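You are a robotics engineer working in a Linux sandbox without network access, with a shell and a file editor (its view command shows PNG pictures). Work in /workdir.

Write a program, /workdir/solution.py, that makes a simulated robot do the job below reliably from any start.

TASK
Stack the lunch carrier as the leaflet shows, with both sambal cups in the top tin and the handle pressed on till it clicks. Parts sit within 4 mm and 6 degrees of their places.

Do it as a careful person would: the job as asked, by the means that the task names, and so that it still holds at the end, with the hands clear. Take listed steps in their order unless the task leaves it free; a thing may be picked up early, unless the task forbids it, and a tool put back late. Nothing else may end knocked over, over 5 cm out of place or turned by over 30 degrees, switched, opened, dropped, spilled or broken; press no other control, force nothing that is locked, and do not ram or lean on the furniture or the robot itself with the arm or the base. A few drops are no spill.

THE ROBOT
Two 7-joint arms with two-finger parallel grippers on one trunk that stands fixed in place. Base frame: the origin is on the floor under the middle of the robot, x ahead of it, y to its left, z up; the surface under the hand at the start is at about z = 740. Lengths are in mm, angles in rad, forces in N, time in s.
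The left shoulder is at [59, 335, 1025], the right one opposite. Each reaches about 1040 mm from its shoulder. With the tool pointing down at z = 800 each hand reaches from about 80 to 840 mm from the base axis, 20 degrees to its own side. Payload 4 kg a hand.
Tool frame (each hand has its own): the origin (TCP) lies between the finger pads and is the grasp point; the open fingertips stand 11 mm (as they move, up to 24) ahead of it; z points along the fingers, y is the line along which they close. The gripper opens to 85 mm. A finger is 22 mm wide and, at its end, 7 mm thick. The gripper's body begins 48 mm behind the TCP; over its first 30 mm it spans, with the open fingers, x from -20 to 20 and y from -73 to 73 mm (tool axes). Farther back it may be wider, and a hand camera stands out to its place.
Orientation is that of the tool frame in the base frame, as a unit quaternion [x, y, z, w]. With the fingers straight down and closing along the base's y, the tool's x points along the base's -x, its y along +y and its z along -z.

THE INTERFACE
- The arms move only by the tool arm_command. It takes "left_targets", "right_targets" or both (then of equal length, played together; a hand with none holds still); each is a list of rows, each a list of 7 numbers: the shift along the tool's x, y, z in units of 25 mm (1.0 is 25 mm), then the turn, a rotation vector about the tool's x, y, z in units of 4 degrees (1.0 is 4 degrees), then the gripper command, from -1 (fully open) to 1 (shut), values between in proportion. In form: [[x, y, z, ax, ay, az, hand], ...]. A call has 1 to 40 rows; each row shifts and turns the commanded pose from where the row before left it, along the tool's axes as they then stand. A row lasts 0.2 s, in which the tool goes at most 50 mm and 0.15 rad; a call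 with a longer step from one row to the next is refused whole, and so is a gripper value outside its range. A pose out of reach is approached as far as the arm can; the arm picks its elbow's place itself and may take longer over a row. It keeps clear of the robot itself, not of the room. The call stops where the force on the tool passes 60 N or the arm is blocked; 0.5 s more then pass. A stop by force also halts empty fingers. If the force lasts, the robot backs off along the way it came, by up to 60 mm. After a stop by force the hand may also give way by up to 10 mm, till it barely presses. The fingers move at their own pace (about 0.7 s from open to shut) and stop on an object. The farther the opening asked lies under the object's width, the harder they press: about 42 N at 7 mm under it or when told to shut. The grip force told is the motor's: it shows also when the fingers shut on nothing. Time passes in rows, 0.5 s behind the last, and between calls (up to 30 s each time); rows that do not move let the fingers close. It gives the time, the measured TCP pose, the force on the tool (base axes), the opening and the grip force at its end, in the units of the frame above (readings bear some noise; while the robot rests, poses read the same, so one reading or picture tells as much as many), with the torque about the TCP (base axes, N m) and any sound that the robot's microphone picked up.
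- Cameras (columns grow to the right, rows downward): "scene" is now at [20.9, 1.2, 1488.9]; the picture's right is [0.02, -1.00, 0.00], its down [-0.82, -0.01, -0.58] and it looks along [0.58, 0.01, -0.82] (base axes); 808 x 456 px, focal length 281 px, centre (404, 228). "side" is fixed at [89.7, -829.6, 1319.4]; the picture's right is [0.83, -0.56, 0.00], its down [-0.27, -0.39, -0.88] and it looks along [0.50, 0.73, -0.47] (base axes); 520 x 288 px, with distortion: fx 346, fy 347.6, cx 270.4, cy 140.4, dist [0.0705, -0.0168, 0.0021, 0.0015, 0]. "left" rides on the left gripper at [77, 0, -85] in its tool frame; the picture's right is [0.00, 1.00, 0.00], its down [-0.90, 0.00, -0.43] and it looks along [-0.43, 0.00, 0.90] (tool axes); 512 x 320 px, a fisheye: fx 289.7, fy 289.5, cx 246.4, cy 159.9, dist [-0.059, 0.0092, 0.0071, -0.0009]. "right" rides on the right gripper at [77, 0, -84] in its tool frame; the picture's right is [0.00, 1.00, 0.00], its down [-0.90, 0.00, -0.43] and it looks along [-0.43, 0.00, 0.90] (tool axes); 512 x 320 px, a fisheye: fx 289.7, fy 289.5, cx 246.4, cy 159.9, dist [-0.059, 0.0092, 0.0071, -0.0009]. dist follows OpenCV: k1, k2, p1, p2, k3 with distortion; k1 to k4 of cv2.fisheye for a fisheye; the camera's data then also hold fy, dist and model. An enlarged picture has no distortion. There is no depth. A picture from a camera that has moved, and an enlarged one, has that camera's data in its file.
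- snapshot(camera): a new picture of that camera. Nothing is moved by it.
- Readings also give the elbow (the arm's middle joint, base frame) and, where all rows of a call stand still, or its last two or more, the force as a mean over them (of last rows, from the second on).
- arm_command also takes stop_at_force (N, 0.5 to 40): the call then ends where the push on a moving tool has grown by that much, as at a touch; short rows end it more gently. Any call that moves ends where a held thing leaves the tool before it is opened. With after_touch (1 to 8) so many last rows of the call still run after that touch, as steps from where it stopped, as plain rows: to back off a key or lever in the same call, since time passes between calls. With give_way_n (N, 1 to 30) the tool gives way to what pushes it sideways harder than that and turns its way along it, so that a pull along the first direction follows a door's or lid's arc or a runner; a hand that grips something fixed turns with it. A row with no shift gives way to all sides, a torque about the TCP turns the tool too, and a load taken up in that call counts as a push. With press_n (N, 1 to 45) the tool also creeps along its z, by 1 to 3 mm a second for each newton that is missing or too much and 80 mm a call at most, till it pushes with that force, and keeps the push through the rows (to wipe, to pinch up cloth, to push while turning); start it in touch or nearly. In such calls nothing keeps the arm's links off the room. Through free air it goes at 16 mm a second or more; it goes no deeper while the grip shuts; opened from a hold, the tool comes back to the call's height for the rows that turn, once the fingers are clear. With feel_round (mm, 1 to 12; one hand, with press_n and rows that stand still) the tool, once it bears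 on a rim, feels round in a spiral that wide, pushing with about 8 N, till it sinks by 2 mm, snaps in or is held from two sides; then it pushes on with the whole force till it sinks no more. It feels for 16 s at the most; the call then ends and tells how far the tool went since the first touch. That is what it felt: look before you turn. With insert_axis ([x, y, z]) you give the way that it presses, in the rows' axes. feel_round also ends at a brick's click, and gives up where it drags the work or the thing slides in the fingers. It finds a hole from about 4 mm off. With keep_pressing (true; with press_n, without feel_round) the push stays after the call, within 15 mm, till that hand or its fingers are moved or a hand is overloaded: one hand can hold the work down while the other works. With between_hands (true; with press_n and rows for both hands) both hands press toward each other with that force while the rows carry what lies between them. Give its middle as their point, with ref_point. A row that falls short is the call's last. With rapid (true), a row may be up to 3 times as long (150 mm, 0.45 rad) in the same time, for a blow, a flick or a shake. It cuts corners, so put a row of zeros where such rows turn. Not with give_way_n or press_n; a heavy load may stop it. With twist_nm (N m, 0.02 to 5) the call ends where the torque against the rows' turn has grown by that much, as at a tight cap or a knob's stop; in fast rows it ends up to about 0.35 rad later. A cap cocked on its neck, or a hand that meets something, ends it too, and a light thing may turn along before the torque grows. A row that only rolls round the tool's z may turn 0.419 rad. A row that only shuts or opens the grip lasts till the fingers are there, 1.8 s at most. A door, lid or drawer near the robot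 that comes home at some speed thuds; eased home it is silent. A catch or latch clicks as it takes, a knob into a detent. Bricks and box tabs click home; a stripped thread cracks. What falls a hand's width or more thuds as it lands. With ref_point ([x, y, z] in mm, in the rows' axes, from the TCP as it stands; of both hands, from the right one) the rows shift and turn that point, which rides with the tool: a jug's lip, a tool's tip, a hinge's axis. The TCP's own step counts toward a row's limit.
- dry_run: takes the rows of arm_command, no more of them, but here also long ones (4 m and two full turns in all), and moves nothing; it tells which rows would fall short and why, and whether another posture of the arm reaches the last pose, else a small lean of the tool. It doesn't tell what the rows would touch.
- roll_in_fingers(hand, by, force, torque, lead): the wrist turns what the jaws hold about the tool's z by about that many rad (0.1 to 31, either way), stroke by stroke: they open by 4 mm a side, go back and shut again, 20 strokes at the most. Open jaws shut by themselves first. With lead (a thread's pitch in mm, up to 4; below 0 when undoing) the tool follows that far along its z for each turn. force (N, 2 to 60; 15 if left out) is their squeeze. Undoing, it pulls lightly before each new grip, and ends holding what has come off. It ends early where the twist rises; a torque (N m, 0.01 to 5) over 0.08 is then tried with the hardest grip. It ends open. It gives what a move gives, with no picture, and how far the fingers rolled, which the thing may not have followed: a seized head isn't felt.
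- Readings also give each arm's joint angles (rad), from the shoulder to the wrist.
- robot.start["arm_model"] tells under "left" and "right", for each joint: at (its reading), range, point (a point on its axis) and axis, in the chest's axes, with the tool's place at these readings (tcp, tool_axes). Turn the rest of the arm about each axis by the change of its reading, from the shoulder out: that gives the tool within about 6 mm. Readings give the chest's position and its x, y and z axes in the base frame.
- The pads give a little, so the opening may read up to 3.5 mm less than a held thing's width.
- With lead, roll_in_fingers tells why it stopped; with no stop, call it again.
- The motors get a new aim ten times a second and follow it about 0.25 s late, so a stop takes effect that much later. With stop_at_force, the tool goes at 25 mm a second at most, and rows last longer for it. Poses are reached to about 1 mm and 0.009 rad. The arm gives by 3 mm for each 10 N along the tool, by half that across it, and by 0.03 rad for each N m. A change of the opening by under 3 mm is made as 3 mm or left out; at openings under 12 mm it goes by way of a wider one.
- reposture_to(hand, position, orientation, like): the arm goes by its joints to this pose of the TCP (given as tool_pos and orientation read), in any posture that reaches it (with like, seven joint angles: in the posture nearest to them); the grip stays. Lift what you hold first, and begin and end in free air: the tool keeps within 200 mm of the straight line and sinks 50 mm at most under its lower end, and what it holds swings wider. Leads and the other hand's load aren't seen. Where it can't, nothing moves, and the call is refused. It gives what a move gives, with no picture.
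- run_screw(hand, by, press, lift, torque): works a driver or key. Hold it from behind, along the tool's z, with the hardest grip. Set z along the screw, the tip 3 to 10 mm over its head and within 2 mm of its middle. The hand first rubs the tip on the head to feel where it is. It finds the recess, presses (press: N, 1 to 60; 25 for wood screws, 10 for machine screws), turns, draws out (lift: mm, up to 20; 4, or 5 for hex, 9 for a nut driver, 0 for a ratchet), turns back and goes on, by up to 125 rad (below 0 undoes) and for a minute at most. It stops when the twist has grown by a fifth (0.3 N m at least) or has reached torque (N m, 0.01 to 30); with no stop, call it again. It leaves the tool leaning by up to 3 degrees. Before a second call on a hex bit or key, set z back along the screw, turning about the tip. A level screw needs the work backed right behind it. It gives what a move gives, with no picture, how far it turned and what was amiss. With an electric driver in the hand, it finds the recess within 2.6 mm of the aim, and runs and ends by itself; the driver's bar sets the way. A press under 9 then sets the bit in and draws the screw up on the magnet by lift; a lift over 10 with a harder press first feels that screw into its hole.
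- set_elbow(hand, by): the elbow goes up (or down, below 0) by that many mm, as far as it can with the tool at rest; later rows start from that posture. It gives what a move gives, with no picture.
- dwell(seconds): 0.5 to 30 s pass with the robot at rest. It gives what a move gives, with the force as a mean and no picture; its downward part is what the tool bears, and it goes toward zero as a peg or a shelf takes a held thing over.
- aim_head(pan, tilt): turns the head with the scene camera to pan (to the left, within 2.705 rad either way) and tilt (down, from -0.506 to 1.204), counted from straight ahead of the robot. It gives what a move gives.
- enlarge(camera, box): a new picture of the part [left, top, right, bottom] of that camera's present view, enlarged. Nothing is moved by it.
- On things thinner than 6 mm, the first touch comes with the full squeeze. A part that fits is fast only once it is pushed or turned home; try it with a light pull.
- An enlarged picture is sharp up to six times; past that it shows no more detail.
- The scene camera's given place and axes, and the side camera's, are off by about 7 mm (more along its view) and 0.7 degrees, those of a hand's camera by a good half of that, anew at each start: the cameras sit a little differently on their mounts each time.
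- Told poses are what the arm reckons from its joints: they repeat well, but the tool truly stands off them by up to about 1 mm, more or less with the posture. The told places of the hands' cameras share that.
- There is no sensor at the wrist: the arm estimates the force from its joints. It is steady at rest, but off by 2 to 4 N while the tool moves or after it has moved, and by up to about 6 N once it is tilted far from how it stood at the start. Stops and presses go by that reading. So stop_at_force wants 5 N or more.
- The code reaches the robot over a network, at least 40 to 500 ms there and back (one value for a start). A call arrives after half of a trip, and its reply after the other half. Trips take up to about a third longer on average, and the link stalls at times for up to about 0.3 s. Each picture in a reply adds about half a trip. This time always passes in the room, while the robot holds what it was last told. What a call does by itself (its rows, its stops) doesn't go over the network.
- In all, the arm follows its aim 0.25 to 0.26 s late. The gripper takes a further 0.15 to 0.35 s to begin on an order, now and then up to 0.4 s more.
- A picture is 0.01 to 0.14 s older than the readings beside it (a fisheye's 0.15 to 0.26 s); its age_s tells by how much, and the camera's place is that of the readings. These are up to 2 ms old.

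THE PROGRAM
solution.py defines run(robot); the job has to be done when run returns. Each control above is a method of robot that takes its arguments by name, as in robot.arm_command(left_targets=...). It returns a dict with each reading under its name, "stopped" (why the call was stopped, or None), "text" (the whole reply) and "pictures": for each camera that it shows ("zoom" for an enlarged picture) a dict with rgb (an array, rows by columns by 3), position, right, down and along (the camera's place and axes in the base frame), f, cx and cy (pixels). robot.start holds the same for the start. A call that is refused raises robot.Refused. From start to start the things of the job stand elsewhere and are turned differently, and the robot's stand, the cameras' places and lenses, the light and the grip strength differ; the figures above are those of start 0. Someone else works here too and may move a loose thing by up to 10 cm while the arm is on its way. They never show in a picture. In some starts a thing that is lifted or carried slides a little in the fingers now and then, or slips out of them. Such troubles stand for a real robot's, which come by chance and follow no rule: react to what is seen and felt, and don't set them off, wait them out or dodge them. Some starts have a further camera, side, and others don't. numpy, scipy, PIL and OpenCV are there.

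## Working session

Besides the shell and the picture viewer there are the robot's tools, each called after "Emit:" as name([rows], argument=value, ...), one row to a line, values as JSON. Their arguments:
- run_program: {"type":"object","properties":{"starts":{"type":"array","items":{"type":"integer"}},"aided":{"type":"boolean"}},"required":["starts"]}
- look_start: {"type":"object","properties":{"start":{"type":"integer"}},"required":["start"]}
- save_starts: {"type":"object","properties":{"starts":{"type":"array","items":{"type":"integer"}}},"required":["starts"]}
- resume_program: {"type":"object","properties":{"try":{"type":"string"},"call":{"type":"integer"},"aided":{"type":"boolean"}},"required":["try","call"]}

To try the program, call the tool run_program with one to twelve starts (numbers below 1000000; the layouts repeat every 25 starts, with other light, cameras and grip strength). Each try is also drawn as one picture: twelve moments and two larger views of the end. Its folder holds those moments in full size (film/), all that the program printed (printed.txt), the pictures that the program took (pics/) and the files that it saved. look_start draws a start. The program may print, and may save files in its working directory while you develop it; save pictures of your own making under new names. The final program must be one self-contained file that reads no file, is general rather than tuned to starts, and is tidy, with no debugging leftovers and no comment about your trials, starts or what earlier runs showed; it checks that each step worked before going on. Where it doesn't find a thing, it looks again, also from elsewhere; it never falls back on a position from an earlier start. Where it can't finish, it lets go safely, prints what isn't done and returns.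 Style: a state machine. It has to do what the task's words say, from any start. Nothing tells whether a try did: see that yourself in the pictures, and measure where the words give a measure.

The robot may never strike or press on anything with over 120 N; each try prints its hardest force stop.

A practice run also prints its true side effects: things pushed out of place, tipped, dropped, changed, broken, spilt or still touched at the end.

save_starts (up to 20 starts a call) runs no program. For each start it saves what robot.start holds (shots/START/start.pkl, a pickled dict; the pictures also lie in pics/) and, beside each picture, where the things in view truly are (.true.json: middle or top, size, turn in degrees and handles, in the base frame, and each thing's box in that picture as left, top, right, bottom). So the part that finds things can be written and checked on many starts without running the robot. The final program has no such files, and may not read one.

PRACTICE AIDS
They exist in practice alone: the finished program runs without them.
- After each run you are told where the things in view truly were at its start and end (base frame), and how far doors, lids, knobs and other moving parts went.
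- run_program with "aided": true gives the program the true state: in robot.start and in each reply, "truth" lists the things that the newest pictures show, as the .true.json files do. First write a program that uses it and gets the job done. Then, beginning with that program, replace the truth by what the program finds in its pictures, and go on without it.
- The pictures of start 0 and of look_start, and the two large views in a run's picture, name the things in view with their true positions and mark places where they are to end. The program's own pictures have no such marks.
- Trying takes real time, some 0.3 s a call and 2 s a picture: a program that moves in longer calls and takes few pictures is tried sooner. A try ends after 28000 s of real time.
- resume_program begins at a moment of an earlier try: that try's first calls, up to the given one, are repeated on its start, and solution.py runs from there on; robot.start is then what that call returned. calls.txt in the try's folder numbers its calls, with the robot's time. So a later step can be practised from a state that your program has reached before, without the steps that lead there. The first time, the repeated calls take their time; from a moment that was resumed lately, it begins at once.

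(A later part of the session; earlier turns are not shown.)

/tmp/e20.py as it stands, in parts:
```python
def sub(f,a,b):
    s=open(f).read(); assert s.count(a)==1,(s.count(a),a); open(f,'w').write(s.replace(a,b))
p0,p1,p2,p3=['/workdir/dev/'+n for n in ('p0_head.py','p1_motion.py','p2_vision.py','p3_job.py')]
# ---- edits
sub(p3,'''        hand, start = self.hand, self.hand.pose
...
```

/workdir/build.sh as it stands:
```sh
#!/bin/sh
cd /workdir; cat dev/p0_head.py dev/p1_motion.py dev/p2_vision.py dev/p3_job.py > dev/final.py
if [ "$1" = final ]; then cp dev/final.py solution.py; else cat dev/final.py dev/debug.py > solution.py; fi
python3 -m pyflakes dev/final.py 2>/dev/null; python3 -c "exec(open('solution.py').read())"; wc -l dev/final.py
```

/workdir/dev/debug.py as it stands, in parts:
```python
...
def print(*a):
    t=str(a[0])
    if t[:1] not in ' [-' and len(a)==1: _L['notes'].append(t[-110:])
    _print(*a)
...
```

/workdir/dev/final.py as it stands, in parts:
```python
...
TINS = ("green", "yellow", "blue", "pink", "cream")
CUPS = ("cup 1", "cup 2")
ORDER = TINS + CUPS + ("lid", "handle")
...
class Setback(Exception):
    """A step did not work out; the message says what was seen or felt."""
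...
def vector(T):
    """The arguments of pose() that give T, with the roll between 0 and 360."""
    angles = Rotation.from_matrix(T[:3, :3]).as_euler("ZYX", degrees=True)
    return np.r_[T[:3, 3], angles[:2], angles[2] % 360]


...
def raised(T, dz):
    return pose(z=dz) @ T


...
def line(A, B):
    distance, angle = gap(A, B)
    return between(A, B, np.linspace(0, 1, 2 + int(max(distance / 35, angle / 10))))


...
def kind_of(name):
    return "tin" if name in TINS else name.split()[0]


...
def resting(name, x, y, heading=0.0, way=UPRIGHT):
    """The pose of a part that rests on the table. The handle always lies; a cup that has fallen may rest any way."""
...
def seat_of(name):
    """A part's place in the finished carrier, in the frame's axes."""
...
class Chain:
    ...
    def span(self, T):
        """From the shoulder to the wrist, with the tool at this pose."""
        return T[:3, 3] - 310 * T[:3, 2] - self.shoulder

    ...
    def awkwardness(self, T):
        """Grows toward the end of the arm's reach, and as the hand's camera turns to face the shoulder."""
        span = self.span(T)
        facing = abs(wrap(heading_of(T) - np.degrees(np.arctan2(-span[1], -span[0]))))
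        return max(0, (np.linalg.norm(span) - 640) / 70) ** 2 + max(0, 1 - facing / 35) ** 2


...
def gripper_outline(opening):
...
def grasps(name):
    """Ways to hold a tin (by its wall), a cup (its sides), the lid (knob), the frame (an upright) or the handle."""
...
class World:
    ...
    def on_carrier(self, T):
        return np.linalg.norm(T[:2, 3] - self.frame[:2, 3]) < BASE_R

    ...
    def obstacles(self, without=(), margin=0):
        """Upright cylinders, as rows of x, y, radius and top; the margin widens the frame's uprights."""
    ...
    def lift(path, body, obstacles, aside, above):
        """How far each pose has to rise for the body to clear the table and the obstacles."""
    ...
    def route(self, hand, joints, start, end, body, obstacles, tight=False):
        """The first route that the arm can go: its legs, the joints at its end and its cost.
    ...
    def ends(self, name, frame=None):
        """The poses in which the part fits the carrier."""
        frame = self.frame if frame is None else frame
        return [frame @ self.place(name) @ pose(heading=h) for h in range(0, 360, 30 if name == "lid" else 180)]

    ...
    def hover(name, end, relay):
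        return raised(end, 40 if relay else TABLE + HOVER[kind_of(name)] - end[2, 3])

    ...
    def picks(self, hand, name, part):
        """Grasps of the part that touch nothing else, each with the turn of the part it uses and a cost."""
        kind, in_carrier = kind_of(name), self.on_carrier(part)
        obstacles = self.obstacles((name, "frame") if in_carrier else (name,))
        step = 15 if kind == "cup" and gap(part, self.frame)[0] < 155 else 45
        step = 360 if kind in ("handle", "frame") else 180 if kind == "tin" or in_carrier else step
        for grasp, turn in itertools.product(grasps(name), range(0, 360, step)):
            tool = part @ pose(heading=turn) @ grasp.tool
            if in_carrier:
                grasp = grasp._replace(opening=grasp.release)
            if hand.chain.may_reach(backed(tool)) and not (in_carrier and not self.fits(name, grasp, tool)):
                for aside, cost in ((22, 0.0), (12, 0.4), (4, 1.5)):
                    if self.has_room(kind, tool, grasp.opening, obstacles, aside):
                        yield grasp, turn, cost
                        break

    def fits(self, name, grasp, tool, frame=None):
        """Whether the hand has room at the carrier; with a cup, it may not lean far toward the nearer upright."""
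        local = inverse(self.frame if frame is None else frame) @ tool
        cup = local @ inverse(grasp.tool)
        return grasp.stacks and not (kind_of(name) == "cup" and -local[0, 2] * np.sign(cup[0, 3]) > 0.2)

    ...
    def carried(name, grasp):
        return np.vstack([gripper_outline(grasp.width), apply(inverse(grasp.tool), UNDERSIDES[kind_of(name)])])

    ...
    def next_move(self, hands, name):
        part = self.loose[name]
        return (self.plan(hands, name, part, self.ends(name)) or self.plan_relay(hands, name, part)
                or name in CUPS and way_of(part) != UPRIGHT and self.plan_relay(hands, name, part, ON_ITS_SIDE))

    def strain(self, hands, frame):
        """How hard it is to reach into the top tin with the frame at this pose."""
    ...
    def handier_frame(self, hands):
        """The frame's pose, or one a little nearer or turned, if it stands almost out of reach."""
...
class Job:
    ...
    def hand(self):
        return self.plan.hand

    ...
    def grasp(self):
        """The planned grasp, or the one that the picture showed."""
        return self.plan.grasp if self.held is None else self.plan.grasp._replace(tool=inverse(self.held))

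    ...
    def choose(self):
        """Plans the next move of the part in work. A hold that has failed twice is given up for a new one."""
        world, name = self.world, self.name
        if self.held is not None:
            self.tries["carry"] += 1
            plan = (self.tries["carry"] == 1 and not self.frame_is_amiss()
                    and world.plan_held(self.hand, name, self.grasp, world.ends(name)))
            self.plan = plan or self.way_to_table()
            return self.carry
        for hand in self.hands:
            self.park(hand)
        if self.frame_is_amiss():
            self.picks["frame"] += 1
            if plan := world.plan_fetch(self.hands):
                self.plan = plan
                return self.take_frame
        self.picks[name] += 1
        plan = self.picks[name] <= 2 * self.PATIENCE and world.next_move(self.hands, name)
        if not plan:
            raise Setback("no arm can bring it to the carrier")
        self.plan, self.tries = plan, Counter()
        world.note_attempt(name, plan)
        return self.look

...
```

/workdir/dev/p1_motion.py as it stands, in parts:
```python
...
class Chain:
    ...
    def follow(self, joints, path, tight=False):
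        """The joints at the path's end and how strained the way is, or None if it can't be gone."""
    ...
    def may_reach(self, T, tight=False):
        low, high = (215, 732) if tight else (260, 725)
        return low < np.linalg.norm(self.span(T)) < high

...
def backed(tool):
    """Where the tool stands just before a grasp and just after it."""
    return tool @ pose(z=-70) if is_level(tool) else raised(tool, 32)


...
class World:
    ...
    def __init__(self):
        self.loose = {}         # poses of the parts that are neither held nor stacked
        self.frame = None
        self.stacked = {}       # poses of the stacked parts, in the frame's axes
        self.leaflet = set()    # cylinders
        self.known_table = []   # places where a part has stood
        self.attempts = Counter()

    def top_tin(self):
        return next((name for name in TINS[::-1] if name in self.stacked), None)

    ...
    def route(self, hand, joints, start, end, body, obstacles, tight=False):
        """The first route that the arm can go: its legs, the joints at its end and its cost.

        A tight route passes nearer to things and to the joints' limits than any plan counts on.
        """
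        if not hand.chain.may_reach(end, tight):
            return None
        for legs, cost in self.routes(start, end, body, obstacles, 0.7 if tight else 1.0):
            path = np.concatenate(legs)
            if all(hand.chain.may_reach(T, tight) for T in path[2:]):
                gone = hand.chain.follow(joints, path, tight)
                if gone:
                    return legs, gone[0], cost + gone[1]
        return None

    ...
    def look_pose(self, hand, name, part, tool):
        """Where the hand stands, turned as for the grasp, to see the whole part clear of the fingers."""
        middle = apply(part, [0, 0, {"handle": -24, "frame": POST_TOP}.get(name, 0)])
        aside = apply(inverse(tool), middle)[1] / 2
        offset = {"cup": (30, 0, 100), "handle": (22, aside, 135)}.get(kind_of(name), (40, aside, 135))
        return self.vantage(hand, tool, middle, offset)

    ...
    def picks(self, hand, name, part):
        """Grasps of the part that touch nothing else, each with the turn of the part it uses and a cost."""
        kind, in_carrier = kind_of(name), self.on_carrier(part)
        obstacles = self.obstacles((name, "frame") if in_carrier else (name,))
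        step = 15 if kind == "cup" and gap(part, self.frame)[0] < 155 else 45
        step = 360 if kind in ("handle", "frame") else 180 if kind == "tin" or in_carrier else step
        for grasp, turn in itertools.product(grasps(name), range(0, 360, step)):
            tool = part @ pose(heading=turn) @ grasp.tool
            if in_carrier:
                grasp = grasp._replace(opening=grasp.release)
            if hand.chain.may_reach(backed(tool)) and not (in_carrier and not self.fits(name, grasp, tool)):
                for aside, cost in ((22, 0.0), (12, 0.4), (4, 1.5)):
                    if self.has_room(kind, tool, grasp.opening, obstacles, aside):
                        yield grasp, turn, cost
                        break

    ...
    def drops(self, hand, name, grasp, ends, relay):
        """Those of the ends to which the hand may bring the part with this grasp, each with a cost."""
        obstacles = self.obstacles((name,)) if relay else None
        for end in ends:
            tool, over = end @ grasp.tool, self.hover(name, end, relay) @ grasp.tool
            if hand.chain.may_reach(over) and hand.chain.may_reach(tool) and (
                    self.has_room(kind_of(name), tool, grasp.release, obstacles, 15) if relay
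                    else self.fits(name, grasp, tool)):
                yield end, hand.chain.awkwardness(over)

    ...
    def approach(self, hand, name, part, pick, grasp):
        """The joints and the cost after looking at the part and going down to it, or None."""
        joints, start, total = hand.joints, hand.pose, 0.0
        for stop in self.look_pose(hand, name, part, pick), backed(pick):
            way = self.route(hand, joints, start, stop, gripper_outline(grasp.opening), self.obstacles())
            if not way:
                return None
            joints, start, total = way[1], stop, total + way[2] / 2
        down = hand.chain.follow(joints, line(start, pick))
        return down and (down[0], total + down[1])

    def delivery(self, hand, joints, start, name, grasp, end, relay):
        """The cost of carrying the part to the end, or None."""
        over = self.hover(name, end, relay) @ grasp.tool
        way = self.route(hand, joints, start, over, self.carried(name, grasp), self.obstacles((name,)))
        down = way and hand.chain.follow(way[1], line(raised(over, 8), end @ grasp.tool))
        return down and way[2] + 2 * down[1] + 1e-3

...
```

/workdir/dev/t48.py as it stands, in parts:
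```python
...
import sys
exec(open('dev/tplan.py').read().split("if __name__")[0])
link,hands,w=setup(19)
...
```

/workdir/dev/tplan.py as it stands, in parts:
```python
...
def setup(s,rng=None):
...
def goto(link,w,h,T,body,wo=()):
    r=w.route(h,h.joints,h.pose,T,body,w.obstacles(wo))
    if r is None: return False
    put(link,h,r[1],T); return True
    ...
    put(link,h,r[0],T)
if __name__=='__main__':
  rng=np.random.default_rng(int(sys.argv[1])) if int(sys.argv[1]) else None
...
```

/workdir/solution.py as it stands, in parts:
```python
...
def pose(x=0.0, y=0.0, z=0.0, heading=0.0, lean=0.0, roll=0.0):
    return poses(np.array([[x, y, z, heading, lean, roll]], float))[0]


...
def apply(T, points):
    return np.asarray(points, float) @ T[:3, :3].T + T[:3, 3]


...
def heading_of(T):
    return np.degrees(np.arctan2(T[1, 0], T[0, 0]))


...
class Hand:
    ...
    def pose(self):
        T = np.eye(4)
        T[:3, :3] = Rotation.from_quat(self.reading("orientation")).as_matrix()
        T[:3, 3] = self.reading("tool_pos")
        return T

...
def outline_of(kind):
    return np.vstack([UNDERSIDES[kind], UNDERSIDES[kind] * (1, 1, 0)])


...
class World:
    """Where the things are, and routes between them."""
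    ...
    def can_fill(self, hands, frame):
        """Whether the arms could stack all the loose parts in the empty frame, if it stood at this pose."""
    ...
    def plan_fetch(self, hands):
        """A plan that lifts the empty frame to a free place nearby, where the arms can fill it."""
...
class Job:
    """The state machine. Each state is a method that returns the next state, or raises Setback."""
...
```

```bash
cd /workdir && cat > dev/t49.py <<'EOF'
# offline: which constraint removes the cup's plans?
import sys
exec(open('dev/tplan.py').read().split("if __name__")[0])
link,hands,w=setup(19)
for h in hands: goto(link,w,h,h.home,gripper_outline(85)); h.home_joints=h.joints
for n in TINS: w.stacked[n]=seat_of(n); del w.loose[n]
print({n:vector(T).round().tolist() for n,T in w.loose.items()})
for fx,fy,fh in ((683,121,-117),(686,121,-117),(683,121,63),(686,121,63)):
    w.frame=resting('frame',fx,fy,fh)
    print('frame',fx,fy,fh,'strain',round(w.strain(hands,w.frame),2))
    for n in CUPS:
        print(' ',n,'place',w.ends(n)[0][:3,3].round(), 'plan',bool(w.next_move(hands,n)))
        for h in hands:
            for g in grasps(n)[:7]:
                for k,end in enumerate(w.ends(n)):
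                    over=w.hover(n,end,False)@g.tool; tool=end@g.tool
                    sp=np.linalg.norm(h.chain.span(over))
                    if sp<760 and w.fits(n,g,tool):
                        up=w.lift(over[None],w.carried(n,g),w.obstacles((n,)),22,12)[0]
                        r=w.route(h,h.joints,h.pose,over,w.carried(n,g),w.obstacles((n,)))
                        rt=w.route(h,h.joints,h.pose,over,w.carried(n,g),w.obstacles((n,)),True)
                        print('    ',h.side,'lean',vector(g.tool)[4].round(),k,'span',sp.round(),'lift',up.round(),'awk',round(h.chain.awkwardness(over),2),'route',r and r[1].round(2),'tight',bool(rt))
EOF
python3 dev/t49.py; cat runs/039_start1044/printed.txt
```

```text
{'cup 1': [561.0, -383.0, 767.0, 55.0, 0.0, 0.0], 'cup 2': [732.0, -400.0, 767.0, 99.0, 0.0, 0.0], 'lid': [484.0, -203.0, 748.0, -172.0, 0.0, 0.0], 'handle': [863.0, 505.0, 748.0, 87.0, 0.0, 93.0]}
frame 683 121 -117 strain 1.49
  cup 1 place [670.  95. 946.] plan False
     left lean 0.0 0 span 720.0 lift 25.0 awk 1.3 route None tight True
     left lean 0.0 1 span 720.0 lift 25.0 awk 1.3 route None tight True
     left lean 10.0 0 span 715.0 lift 25.0 awk 1.15 route None tight True
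     left lean 10.0 1 span 725.0 lift 25.0 awk 1.48 route None tight False
     left lean -10.0 0 span 725.0 lift 25.0 awk 1.48 route None tight False
     left lean -10.0 1 span 715.0 lift 25.0 awk 1.15 route None tight True
     left lean 20.0 1 span 730.0 lift 25.0 awk 1.67 route None tight False
     left lean -20.0 0 span 730.0 lift 25.0 awk 1.67 route None tight False
     left lean 27.0 1 span 734.0 lift 25.0 awk 1.81 route None tight False
     left lean -27.0 0 span 734.0 lift 25.0 awk 1.81 route None tight False
     right lean 10.0 0 span 756.0 lift 25.0 awk 2.75 route None tight False
     right lean -10.0 1 span 756.0 lift 25.0 awk 2.73 route None tight False
  cup 2 place [696. 147. 946.] plan True
     left lean 0.0 0 span 727.0 lift 25.0 awk 1.56 route None tight False
     left lean 0.0 1 span 727.0 lift 25.0 awk 1.56 route None tight False
     left lean 10.0 0 span 718.0 lift 25.0 awk 1.24 route None tight True
     left lean 10.0 1 span 737.0 lift 25.0 awk 1.92 route None tight False
     left lean -10.0 0 span 737.0 lift 25.0 awk 1.92 route None tight False
     left lean -10.0 1 span 718.0 lift 25.0 awk 1.24 route None tight True
     left lean 20.0 0 span 709.0 lift 25.0 awk 0.98 route [ 0.34  0.96 -0.44  0.56  0.71  1.69  1.51] tight True
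     left lean -20.0 1 span 709.0 lift 25.0 awk 0.98 route [ 0.45  0.93  0.02  0.57  0.33  1.63 -1.52] tight True
     left lean 27.0 0 span 704.0 lift 25.0 awk 0.83 route [ 0.39  0.96 -0.43  0.62  0.82  1.68  1.45] tight True
     left lean -27.0 1 span 704.0 lift 25.0 awk 0.83 route [ 0.51  0.92  0.03  0.63  0.45  1.6  -1.58] tight True
     right lean 20.0 0 span 753.0 lift 25.0 awk 2.62 route None tight False
     right lean -20.0 1 span 753.0 lift 25.0 awk 2.6 route None tight False
     right lean 27.0 0 span 718.0 lift 25.0 awk 1.25 route None tight True
     right lean -27.0 1 span 718.0 lift 25.0 awk 1.24 route None tight True
frame 686 121 -117 strain 1.58
  cup 1 place [673.  95. 946.] plan False
     left lean 0.0 0 span 722.0 lift 25.0 awk 1.39 route None tight True
     left lean 0.0 1 span 722.0 lift 25.0 awk 1.39 route None tight True
     left lean 10.0 0 span 718.0 lift 25.0 awk 1.23 route None tight True
     left lean 10.0 1 span 728.0 lift 25.0 awk 1.57 route None tight False
     left lean -10.0 0 span 728.0 lift 25.0 awk 1.57 route None tight False
     left lean -10.0 1 span 718.0 lift 25.0 awk 1.23 route None tight True
     left lean 20.0 1 span 733.0 lift 25.0 awk 1.77 route None tight False
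     left lean -20.0 0 span 733.0 lift 25.0 awk 1.77 route None tight False
     left lean 27.0 1 span 737.0 lift 25.0 awk 1.92 route None tight False
     left lean -27.0 0 span 737.0 lift 25.0 awk 1.92 route None tight False
     right lean 10.0 0 span 758.0 lift 25.0 awk 2.86 route None tight False
     right lean -10.0 1 span 758.0 lift 25.0 awk 2.84 route None tight False
  cup 2 place [699. 147. 946.] plan True
     left lean 0.0 0 span 730.0 lift 25.0 awk 1.65 route None tight False
     left lean 0.0 1 span 730.0 lift 25.0 awk 1.65 route None tight False
     left lean 10.0 0 span 721.0 lift 25.0 awk 1.33 route None tight True
     left lean 10.0 1 span 740.0 lift 25.0 awk 2.02 route None tight False
     left lean -10.0 0 span 740.0 lift 25.0 awk 2.02 route None tight False
     left lean -10.0 1 span 721.0 lift 25.0 awk 1.33 route None tight True
     left lean 20.0 0 span 712.0 lift 25.0 awk 1.05 route [ 0.34  0.97 -0.44  0.54  0.71  1.7   1.52] tight True
     left lean -20.0 1 span 712.0 lift 25.0 awk 1.05 route [ 0.45  0.94  0.02  0.55  0.33  1.64 -1.51] tight True
     left lean 27.0 0 span 706.0 lift 25.0 awk 0.9 route [ 0.39  0.97 -0.43  0.59  0.82  1.69  1.46] tight True
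     left lean -27.0 1 span 706.0 lift 25.0 awk 0.9 route [ 0.51  0.93  0.03  0.61  0.44  1.61 -1.57] tight True
     right lean 20.0 0 span 755.0 lift 25.0 awk 2.73 route None tight False
     right lean -20.0 1 span 755.0 lift 25.0 awk 2.71 route None tight False
     right lean 27.0 0 span 720.0 lift 25.0 awk 1.33 route None tight True
     right lean -27.0 1 span 720.0 lift 25.0 awk 1.32 route None tight True
frame 683 121 63 strain 1.49
  cup 1 place [696. 147. 946.] plan True
     left lean 0.0 0 span 727.0 lift 25.0 awk 1.56 route None tight False
     left lean 0.0 1 span 727.0 lift 25.0 awk 1.56 route None tight False
     left lean 10.0 0 span 737.0 lift 25.0 awk 1.92 route None tight False
     left lean 10.0 1 span 718.0 lift 25.0 awk 1.24 route None tight True
     left lean -10.0 0 span 718.0 lift 25.0 awk 1.24 route None tight True
     left lean -10.0 1 span 737.0 lift 25.0 awk 1.92 route None tight False
     left lean 20.0 1 span 709.0 lift 25.0 awk 0.98 route [ 0.34  0.96 -0.44  0.56  0.71  1.69  1.51] tight True
     left lean -20.0 0 span 709.0 lift 25.0 awk 0.98 route [ 0.45  0.93  0.02  0.57  0.33  1.63 -1.52] tight True
     left lean 27.0 1 span 704.0 lift 25.0 awk 0.83 route [ 0.39  0.96 -0.43  0.62  0.82  1.68  1.45] tight True
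     left lean -27.0 0 span 704.0 lift 25.0 awk 0.83 route [ 0.51  0.92  0.03  0.63  0.45  1.6  -1.58] tight True
     right lean 20.0 1 span 753.0 lift 25.0 awk 2.62 route None tight False
     right lean -20.0 0 span 753.0 lift 25.0 awk 2.6 route None tight False
     right lean 27.0 1 span 718.0 lift 25.0 awk 1.25 route None tight True
     right lean -27.0 0 span 718.0 lift 25.0 awk 1.24 route None tight True
  cup 2 place [670.  95. 946.] plan False
     left lean 0.0 0 span 720.0 lift 25.0 awk 1.3 route None tight True
     left lean 0.0 1 span 720.0 lift 25.0 awk 1.3 route None tight True
     left lean 10.0 0 span 725.0 lift 25.0 awk 1.48 route None tight False
     left lean 10.0 1 span 715.0 lift 25.0 awk 1.15 route None tight True
     left lean -10.0 0 span 715.0 lift 25.0 awk 1.15 route None tight True
     left lean -10.0 1 span 725.0 lift 25.0 awk 1.48 route None tight False
     left lean 20.0 0 span 730.0 lift 25.0 awk 1.67 route None tight False
     left lean -20.0 1 span 730.0 lift 25.0 awk 1.67 route None tight False
     left lean 27.0 0 span 734.0 lift 25.0 awk 1.81 route None tight False
     left lean -27.0 1 span 734.0 lift 25.0 awk 1.81 route None tight False
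     right lean 10.0 1 span 756.0 lift 25.0 awk 2.75 route None tight False
     right lean -10.0 0 span 756.0 lift 25.0 awk 2.73 route None tight False
frame 686 121 63 strain 1.58
  cup 1 place [699. 147. 946.] plan True
     left lean 0.0 0 span 730.0 lift 25.0 awk 1.65 route None tight False
     left lean 0.0 1 span 730.0 lift 25.0 awk 1.65 route None tight False
     left lean 10.0 0 span 740.0 lift 25.0 awk 2.02 route None tight False
     left lean 10.0 1 span 721.0 lift 25.0 awk 1.33 route None tight True
     left lean -10.0 0 span 721.0 lift 25.0 awk 1.33 route None tight True
     left lean -10.0 1 span 740.0 lift 25.0 awk 2.02 route None tight False
     left lean 20.0 1 span 712.0 lift 25.0 awk 1.05 route [ 0.34  0.97 -0.44  0.54  0.71  1.7   1.52] tight True
     left lean -20.0 0 span 712.0 lift 25.0 awk 1.05 route [ 0.45  0.94  0.02  0.55  0.33  1.64 -1.51] tight True
     left lean 27.0 1 span 706.0 lift 25.0 awk 0.9 route [ 0.39  0.97 -0.43  0.59  0.82  1.69  1.46] tight True
     left lean -27.0 0 span 706.0 lift 25.0 awk 0.9 route [ 0.51  0.93  0.03  0.61  0.44  1.61 -1.57] tight True
     right lean 20.0 1 span 755.0 lift 25.0 awk 2.73 route None tight False
     right lean -20.0 0 span 755.0 lift 25.0 awk 2.71 route None tight False
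     right lean 27.0 1 span 720.0 lift 25.0 awk 1.33 route None tight True
     right lean -27.0 0 span 720.0 lift 25.0 awk 1.32 route None tight True
  cup 2 place [673.  95. 946.] plan False
     left lean 0.0 0 span 722.0 lift 25.0 awk 1.39 route None tight True
     left lean 0.0 1 span 722.0 lift 25.0 awk 1.39 route None tight True
     left lean 10.0 0 span 728.0 lift 25.0 awk 1.57 route None tight False
     left lean 10.0 1 span 718.0 lift 25.0 awk 1.23 route None tight True
     left lean -10.0 0 span 718.0 lift 25.0 awk 1.23 route None tight True
     left lean -10.0 1 span 728.0 lift 25.0 awk 1.57 route None tight False
     left lean 20.0 0 span 733.0 lift 25.0 awk 1.77 route None tight False
     left lean -20.0 1 span 733.0 lift 25.0 awk 1.77 route None tight False
     left lean 27.0 0 span 737.0 lift 25.0 awk 1.92 route None tight False
     left lean -27.0 1 span 737.0 lift 25.0 awk 1.92 route None tight False
     right lean 10.0 1 span 758.0 lift 25.0 awk 2.86 route None tight False
     right lean -10.0 0 span 758.0 lift 25.0 awk 2.84 route None tight False
cup 2, choose: no arm can bring it to the carrier
cup 2, choose: no arm can bring it to the carrier
cup 2, choose: no arm can bring it to the carrier
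cup 2, choose: no arm can bring it to the carrier
cup 2, choose: no arm can bring it to the carrier
cup 2, choose: no arm can bring it to the carrier
cup 2, choose: no arm can bring it to the carrier
cup 2, choose: no arm can bring it to the carrier
cup 2, choose: no arm can bring it to the carrier
Not done: cup 2, lid, handle
```

```bash
cd /workdir && ls /tmp/e20.py && cat > /tmp/e40.py <<'EOF'
exec(open('/tmp/e20.py').read().split('# ---- edits')[0])
sub(p1,'''        self.attempts = Counter()

    def top_tin''','''        self.attempts = Counter()
        self.hard = set()       # parts for which no easy way was found: their plans may count on tight routes

    def top_tin''')
sub(p1,'''        A tight route passes nearer to things and to the joints' limits than any plan counts on.''','''        A tight route passes nearer to things and to the joints' limits; it is kept as a last resort.''')
sub(p1,'''            if hand.chain.may_reach(backed(tool)) and not (in_carrier and not self.fits(name, grasp, tool)):
''','''            if hand.chain.may_reach(backed(tool), name in self.hard) and (not in_carrier or self.fits(name, grasp, tool)):
''')
sub(p1,'''            if hand.chain.may_reach(over) and hand.chain.may_reach(tool) and (
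''','''            if all(hand.chain.may_reach(T, name in self.hard) for T in (over, tool)) and (
''')
sub(p1,'''        joints, start, total = hand.joints, hand.pose, 0.0
        for stop in self.look_pose(hand, name, part, pick), backed(pick):
            way = self.route(hand, joints, start, stop, gripper_outline(grasp.opening), self.obstacles())
''','''        joints, start, total, tight = hand.joints, hand.pose, 0.0, name in self.hard
        for stop in self.look_pose(hand, name, part, pick), backed(pick):
            way = self.route(hand, joints, start, stop, gripper_outline(grasp.opening), self.obstacles(), tight)
''')
sub(p1,'''        down = hand.chain.follow(joints, line(start, pick))
''','''        down = hand.chain.follow(joints, line(start, pick), tight)
''')
sub(p1,'''        over = self.hover(name, end, relay) @ grasp.tool
        way = self.route(hand, joints, start, over, self.carried(name, grasp), self.obstacles((name,)))
        down = way and hand.chain.follow(way[1], line(raised(over, 8), end @ grasp.tool))
''','''        over, tight = self.hover(name, end, relay) @ grasp.tool, name in self.hard
        way = self.route(hand, joints, start, over, self.carried(name, grasp), self.obstacles((name,)), tight)
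        down = way and hand.chain.follow(way[1], line(raised(over, 8), end @ grasp.tool), tight)
''')
sub(p3,'''        if not plan:
            raise Setback("no arm can bring it to the carrier")
''','''        if not plan:
            world.hard.add(name)
            raise Setback("no arm can bring it to the carrier")
''')
EOF
python3 /tmp/e40.py; awk 'length>120{print FILENAME": "FNR}' dev/p?_*.py; grep -n "not in_carrier or" dev/p1_motion.py
```

```text
/tmp/e20.py
dev/p1_motion.py: 433
433:            if hand.chain.may_reach(backed(tool), name in self.hard) and (not in_carrier or self.fits(name, grasp, tool)):
```

```bash
cd /workdir && cat > /tmp/e41.py <<'EOF'
exec(open('/tmp/e20.py').read().split('# ---- edits')[0])
sub(p1,'''            if hand.chain.may_reach(backed(tool), name in self.hard) and (not in_carrier or self.fits(name, grasp, tool)):
''','''            if hand.chain.may_reach(backed(tool), tight) and (not in_carrier or self.fits(name, grasp, tool)):
''')
sub(p1,'''        kind, in_carrier = kind_of(name), self.on_carrier(part)
''','''        kind, in_carrier, tight = kind_of(name), self.on_carrier(part), name in self.hard
''')
EOF
python3 /tmp/e41.py; awk 'length>120{print FILENAME": "FNR}' dev/p?_*.py
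cat > dev/t50.py <<'EOF'
# offline: layout 19 near the 1044 frame pose, with the tight fallback
import sys
exec(open('dev/tplan.py').read().split("if __name__")[0])
link,hands,w=setup(19)
for h in hands: goto(link,w,h,h.home,gripper_outline(85)); h.home_joints=h.joints
loose=dict(w.loose)
for dx in (0,3,6,9,12,15,20):
    w.frame=resting('frame',683+dx,121,-117); w.loose=dict(loose); w.stacked={}; w.hard=set(); out=[]
    for n in TINS: w.stacked[n]=seat_of(n); del w.loose[n]
    for n in ORDER[5:]:
        p=w.next_move(hands,n); tag='easy'
        if not p: w.hard.add(n); p=w.next_move(hands,n); tag='TIGHT' if p else 'NONE'
        out.append((n,tag,p and p.relay))
        w.stacked[n]=seat_of(n); del w.loose[n]
    print(dx,round(w.strain(hands,w.frame),2),out,flush=True)
EOF
python3 dev/t50.py; cat dev/t47.py
```

```text
0 1.49 [('cup 1', 'TIGHT', True), ('cup 2', 'easy', True), ('lid', 'easy', False), ('handle', 'easy', True)]
3 1.58 [('cup 1', 'TIGHT', True), ('cup 2', 'easy', True), ('lid', 'easy', False), ('handle', 'easy', True)]
6 1.66 [('cup 1', 'TIGHT', True), ('cup 2', 'easy', True), ('lid', 'easy', False), ('handle', 'easy', True)]
9 2.21 [('cup 1', 'TIGHT', True), ('cup 2', 'easy', True), ('lid', 'easy', False), ('handle', 'easy', True)]
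12 6.66 [('cup 1', 'NONE', False), ('cup 2', 'easy', True), ('lid', 'easy', False), ('handle', 'easy', True)]
15 6.75 [('cup 1', 'NONE', False), ('cup 2', 'TIGHT', True), ('lid', 'easy', False), ('handle', 'easy', True)]
20 6.92 [('cup 1', 'NONE', False), ('cup 2', 'TIGHT', True), ('lid', 'easy', False), ('handle', 'easy', True)]
import sys
exec(open('dev/tplan.py').read().split("if __name__")[0])
for s in eval(sys.argv[1]):
    link,hands,w=setup(s)
    for h in hands: goto(link,w,h,h.home,gripper_outline(85)); h.home_joints=h.joints
    F0=w.frame; kt=list(w.known_table)
    for d,a in [(0,0)]+[(100,a) for a in list(range(-75,76,25))+[-90,90]]:
        w.frame=pose(d*np.cos(np.radians(a)),d*np.sin(np.radians(a)))@F0; w.known_table=kt+[w.frame[:2,3]]
        room=w.room_round(w.frame)
        if room<0: continue
        t0=time.time()
        if w.can_fill(hands,w.frame):
            if d==0: print(s,'ok',f'{time.time()-t0:.0f}s',flush=True)
            continue
        t1=time.time(); p=w.plan_fetch(hands)
        o=None if not p else ((vector(p.end)-vector(w.frame))[[0,1,3]].round().tolist(), f'from start {gap(p.end,F0)[0]:.0f}', p.hand.side, vector(p.grasp.tool)[[0,3,4]].round().tolist(), round(p.cost,1), f'room {w.room_round(p.end):.0f}')
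        print(s,d,a,vector(w.frame)[[0,1,3]].round(),f'room {room:.0f}',o,f'{t1-t0:.0f}s {time.time()-t1:.0f}s',flush=True)
```

```bash
cd /workdir && python3 - <<'EOF'
exec(open('dev/tplan.py').read().split("if __name__")[0])
link,hands,w=setup(19)
for h in hands: goto(link,w,h,h.home,gripper_outline(85))
print(vector(w.frame).round(1))
del w.loose['green']; w.stacked['green']=seat_of('green')
print(vector(w.handier_frame(hands)).round(1))
EOF
cat dev/x9.py; cat dev/debug.py
```

```text
[ 710.  104.  740. -117.    0.    0.]
[ 682.  124.  740. -117.    0.    0.]


# ---- EXPERIMENT: the robot first parks the frame far out; the first press is skipped; the first click is ignored
_X=dict(out=0,press=0)
_ch=Job.choose
def choose(self):
    w=self.world
    if not _X['out'] and not w.stacked and self.held is None:
        _X['out']=1
        for h in self.hands: self.park(h)
        for d,a in itertools.product((100,80,60),(0,25,-25,50,-50)):
            F=pose(d*np.cos(np.radians(a)),d*np.sin(np.radians(a)))@w.frame
            if w.room_round(F)>8 and (p:=w.plan(self.hands,'frame',w.frame,[F],relay=True)):
                print('X: frame out to',vector(F).round()); self.plan=p; return self.take_frame
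    return _ch(self)
Job.choose=choose
_pr=Job.press
def press(self):
    _X['press']+=1
    if _X['press']==1 and not self.link.clicked:
        print('X: press skipped'); self.hand.move(raised(self.hand.pose,2),2); return self.release
    r=_pr(self)
    if _X['press']<=2: print('X: click ignored'); self.link.clicked=False; _X['press']=2
    return r
Job.press=press


# ---- DEV ONLY: logging
import pickle as _pk, time as _tm, traceback as _tb
np.set_printoptions(suppress=True, linewidth=200)
_L = dict(calls=[], fits=0, notes=[])
_print=print
def print(*a):
    t=str(a[0])
    if t[:1] not in ' [-' and len(a)==1: _L['notes'].append(t[-110:])
    _print(*a)
def _tp(t):
    n=t['name']; x,y,z=t['centre']
    if 'handle' in n:
        if t['tilt']>45: T=resting('handle',x,y,t['yaw']); T[2,3]=z-1.2
        else: T=pose(x,y,z+24,t['yaw'])
        T[:2,3]+=24*T[:2,2]
        return 'handle',T
    k=[k for k in TINS+('cup','lid','frame') if k in n]
    if not k: return None,None
    n=k[0]; T=resting(n,x,y,t['yaw']); T[2,3]+=z-TABLE-{'frame':123.5,'cup':13.5,'lid':16}.get(n,23)
    return kind_of(n),T
_call=Link.call
def _c(self,control,**a):
    r=_call(self,control,**a)
    _L['calls'].append((control,a,{k:({c:{q:w for q,w in p.items() if q!='rgb'} for c,p in v.items()} if k=='pictures' else v) for k,v in r.items()}))
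    if r.get('truth'): _L['truth']=r['truth']
    if r.get('heard'): print('      heard',r['heard'])
    if r.get('stopped') and 'as much as was asked' not in r['stopped']: print('      STOPPED',r['stopped'])
    return r
Link.call=_c
_fit=fit
def fit(views,kind,T,spread,*a,**k):
    f=_fit(views,kind,T,spread,*a,**k)
    if not _L.get('quiet') and kind=='cup':
        c=[t for t in _L.get('truth',[]) if 'cup' in t['name']]; m=apply(f.pose,[0,0,-13.5]); e=''
        if c: t=min(c,key=lambda t:np.linalg.norm(t['centre']-m)); e=f" err {(m-t['centre']).round(1)} tilt {tilt_of(f.pose):.0f}/{t['tilt']}"
        print(f"      fit#{len(_L['calls'])} {kind} s{max(spread[:2])} sup {f.support:.2f} d {wrap(vector(inverse(T)@f.pose)).round(1)}{e}")
    elif not _L.get('quiet'):
        c=[P for n,P in map(_tp,_L.get('truth',[])) if n==kind]; e=''
        if c:
            P=min(c,key=lambda P:gap(P,f.pose)[0]); e=f" err {(f.pose[:3,3]-P[:3,3]).round(1)} {wrap(heading_of(f.pose)-heading_of(P),180)*(kind in('tin','frame','handle')):.1f}"
        print(f"      fit#{len(_L['calls'])} {kind} s{spread[0]} sup {f.support:.2f} d {wrap(vector(inverse(T)@f.pose)).round(1)}{e}")
    return f
_np=Job.note_parts
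def _n(self,views,carrier):
    _L['quiet']=1; s=_np(self,views,carrier); _L['quiet']=0
    print('      seen',len(s),'of',len(self.world.loose)+1,'missing',set(self.world.loose)-s); return s
Job.note_parts=_n
def _wrap(n):
    f=getattr(Job,n)
    def g(self):
        print(f"[{self.link.state['time']:.0f}s #{len(_L['calls'])}] {self.name} {n}")
        r=f(self)
        if n=='choose': p=self.plan; print('      plan',p.hand.side,'relay' if p.relay else '',round(p.cost,1),'lean',vector(p.grasp.tool)[4].round(),'end',vector(p.end).round(1)[:4])
        if n=='calibrate': print('      corr',[wrap(vector(h.correction)).round(2) for h in self.hands])
        if n=='measure': print('      scene',wrap(vector(self.scene_correction)).round(2))
        if n in('align','thread','seat','press') and self.held is not None: print('      off',wrap(vector(inverse(self.plan.end)@self.part)).round(1),'F',self.hand.reading('contact_force'),'w',self.hand.width)
        return r
    g.__name__=n; setattr(Job,n,g)
for _n_ in 'survey sweep calibrate measure choose look take straighten carry set_down align thread seat pull_nearer press release inspect finish recover give_up tug take_frame move_frame'.split(): _wrap(_n_)
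def run(robot):
    try: Job(robot).run()
    except Exception: print(_tb.format_exc())
    finally: _pk.dump((robot.start,_L['calls']),open('calls.pkl','wb')); print('-'*1900); print('t',round(_L['calls'][-1][2].get('time',0)),'calls',len(_L['calls'])); _print('\n'.join(_L['notes'][-8:]))
```

```bash
cd /workdir && cat > dev/x10.py <<'EOF'


# ---- EXPERIMENT: the frame is left a little too far out, so that a cup needs a tight route
def _hf(self,hands): return pose(688-self.frame[0,3],121-self.frame[1,3])@self.frame
World.handier_frame=_hf
Job.frame_is_amiss=lambda self: False
EOF
./build.sh && cat dev/x10.py >> solution.py && python3 -c "exec(open('solution.py').read())"
cat > dev/t51.py <<'EOF'
# offline Monte Carlo of the planner: moved things, dropped things, frame a little off after the pull
import sys
exec(open('dev/tplan.py').read().split("if __name__")[0])
rng=np.random.default_rng(int(sys.argv[1]))
def free(w,n,T,gapmin):
    pts=apply(T,outline_of(kind_of(n))); ob=w.obstacles((n,))
    return (np.linalg.norm(pts[:,None,:2]-ob[:,:2],axis=-1)-ob[:,2]).min()>gapmin
for s in eval(sys.argv[2]):
    link,hands,w=setup(s); t0=time.time()
    for h in hands: goto(link,w,h,h.home,gripper_outline(85)); h.home_joints=h.joints
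    w.known_table.append(w.frame[:2,3]); out=''
    if not w.can_fill(hands,w.frame):
        p=w.plan_fetch(hands); out+=f' fetch={bool(p)}'
        if p: w.frame=p.end
    for n in ORDER:
        T0=w.loose[n]
        for _ in range(50):
            a=rng.uniform(0,2*np.pi); d=rng.uniform(50,100)
            T=pose(d*np.cos(a),d*np.sin(a))@T0; T=resting(n,*T[:2,3],heading_of(T)+rng.uniform(-30,30))
            if free(w,n,T,5): break
        else: T=T0
        w.loose[n]=T; w.known_table.append(T[:2,3])
        p=w.next_move(hands,n)
        if not p:
            w.hard.add(n); p=w.next_move(hands,n)
            out+=f" {n}:{'TIGHT' if p else 'NONE'}@{vector(T)[[0,1,3]].round().tolist()}"
        w.stacked[n]=seat_of(n); del w.loose[n]
        if n=='green':
            F=w.handier_frame(hands)
            w.frame=pose(*rng.normal(size=2)*2)@F@pose(heading=rng.normal())
    print(s,vector(w.frame)[[0,1,3]].round(),out,f'{time.time()-t0:.0f}s',flush=True)
EOF
nohup python3 dev/t51.py 1 "range(25)" > /tmp/t51_1.txt 2>&1 &
```

```text
2001 dev/final.py
```

Emit:
run_program(starts=[144,169])

```text
start 144: the program ran to its end; ended at 707 s after 246 calls; force stops 0; side effects: none; picture: runs/040_start144/film.png
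truly, at the start (base frame, mm): lunch carrier frame middle [710.0, 104.0, 863.0], turned -117.0 degrees; green lunch tin middle [663.0, -132.0, 763.0], turned 146.0 degrees; yellow lunch tin middle [543.0, 521.0, 763.0], turned -144.0 degrees; blue lunch tin middle [440.0, -46.0, 763.0], turned -10.0 degrees; pink lunch tin middle [707.0, 315.0, 763.0], turned 161.0 degrees; cream lunch tin middle [470.0, 193.0, 763.0], turned 46.0 degrees; sambal cup middle [561.0, -383.0, 753.0], turned 55.0 degrees; sambal cup middle [732.0, -400.0, 753.0], turned 99.0 degrees; lunch carrier lid middle [484.0, -203.0, 756.0], turned -172.0 degrees; lunch carrier handle middle [839.0, 506.0, 749.0], turned 87.0 degrees
truly, at the end (base frame, mm): lunch carrier frame middle [689.0, 117.0, 863.0], turned -117.0 degrees; green lunch tin middle [689.0, 118.0, 767.0], turned -117.0 degrees; yellow lunch tin middle [689.0, 117.0, 809.0], turned -117.0 degrees; blue lunch tin middle [689.0, 117.0, 851.0], turned 63.0 degrees; pink lunch tin middle [689.0, 117.0, 893.0], turned -117.0 degrees; cream lunch tin middle [690.0, 117.0, 935.0], turned 64.0 degrees; sambal cup middle [703.0, 142.0, 932.0], turned 74.0 degrees; sambal cup middle [732.0, -400.0, 753.0], turned 99.0 degrees; lunch carrier lid middle [484.0, -203.0, 756.0], turned -172.0 degrees; lunch carrier handle middle [839.0, 506.0, 749.0], turned 87.0 degrees
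#244] cup 2 survey
      seen 4 of 4 missing set()
[542s #246] cup 2 choose
cup 2, choose: no arm can bring it to the carrier
[542s #246] cup 2 give_up
[542s #246] cup 2 finish
Not done: cup 2, lid, handle
----------------------------------------------------------------------------------------------------------------------------------------------------------------------------------------------------------------------------------------------------------------------------------------------------------------------------------------------------------------------------------------------------------------------------------------------------------------------------------------------------------------------------------------------------------------------------------------------------------------------------------------------------------------------------------------------------------------------------------------------------------------------------------------------------------------------------------------------------------------------------------------------------------------------------------------------------------------------------------------------------------------------------------------------------------------------------------------------------------------------------------------------------------------------------------------------------------------------------------------------------------------------------------------------------------------------------------------------------------------------------------------------------------------------------------------------------------------------------------------------------------------------------------------------------------------------------------------------------------------------------------------------------------------------------------------------------------------------------------------------------------------------------------------------------------------------------------------------------------------------------------------------------------------------------------------------------------------------------
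t 0 calls 246
cup 2, choose: no arm can bring it to the carrier
cup 2, choose: no arm can bring it to the carrier
cup 2, choose: no arm can bring it to the carrier
cup 2, choose: no arm can bring it to the carrier
cup 2, choose: no arm can bring it to the carrier
cup 2, choose: no arm can bring it to the carrier
cup 2, choose: no arm can bring it to the carrier
Not done: cup 2, lid, handle

start 169: the program ran to its end; ended at 903 s after 396 calls; force stops 0; side effects: none; picture: runs/040_start169/film.png
truly, at the start (base frame, mm): lunch carrier frame middle [710.0, 105.0, 863.0], turned -117.0 degrees; green lunch tin middle [663.0, -132.0, 763.0], turned 146.0 degrees; yellow lunch tin middle [543.0, 521.0, 763.0], turned -144.0 degrees; blue lunch tin middle [440.0, -46.0, 763.0], turned -10.0 degrees; pink lunch tin middle [707.0, 315.0, 763.0], turned 161.0 degrees; cream lunch tin middle [470.0, 194.0, 763.0], turned 46.0 degrees; sambal cup middle [561.0, -383.0, 753.0], turned 55.0 degrees; sambal cup middle [732.0, -400.0, 753.0], turned 99.0 degrees; lunch carrier lid middle [484.0, -203.0, 756.0], turned -172.0 degrees; lunch carrier handle middle [839.0, 506.0, 749.0], turned 87.0 degrees
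truly, at the end (base frame, mm): lunch carrier frame middle [687.0, 118.0, 863.0], turned -117.0 degrees; green lunch tin middle [688.0, 119.0, 767.0], turned -117.0 degrees; yellow lunch tin middle [687.0, 119.0, 809.0], turned -117.0 degrees; blue lunch tin middle [687.0, 118.0, 851.0], turned 63.0 degrees; pink lunch tin middle [687.0, 117.0, 893.0], turned -117.0 degrees; cream lunch tin middle [687.0, 119.0, 935.0], turned 63.0 degrees; sambal cup middle [674.0, 94.0, 932.0], turned 128.0 degrees; sambal cup middle [701.0, 145.0, 932.0], turned -17.0 degrees; lunch carrier lid middle [686.0, 120.0, 968.0], turned -166.0 degrees; lunch carrier handle middle [687.0, 118.0, 1003.0], turned 64.0 degrees
#394] None finish
The lunch carrier is stacked and its handle is fast.
----------------------------------------------------------------------------------------------------------------------------------------------------------------------------------------------------------------------------------------------------------------------------------------------------------------------------------------------------------------------------------------------------------------------------------------------------------------------------------------------------------------------------------------------------------------------------------------------------------------------------------------------------------------------------------------------------------------------------------------------------------------------------------------------------------------------------------------------------------------------------------------------------------------------------------------------------------------------------------------------------------------------------------------------------------------------------------------------------------------------------------------------------------------------------------------------------------------------------------------------------------------------------------------------------------------------------------------------------------------------------------------------------------------------------------------------------------------------------------------------------------------------------------------------------------------------------------------------------------------------------------------------------------------------------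------------------------------------------------------------------------------------------------------------------------------------------------------------------------------------------------------------------------------------------------------------------------------------------------
t 903 calls 396
cup 2, choose: no arm can bring it to the carrier
cup 2, carry: no way for the left arm
arm was stopped in row 5 (left hand): the held thing left the tool; the commanded pose is now the measured one
cup 2, carry: no way for the left arm
rm was stopped in row 15 (left hand): the held thing left the tool; the commanded pose is now the measured one
rm was stopped in row 12 (left hand): the held thing left the tool; the commanded pose is now the measured one
The lunch carrier is stacked and its handle is fast.
```

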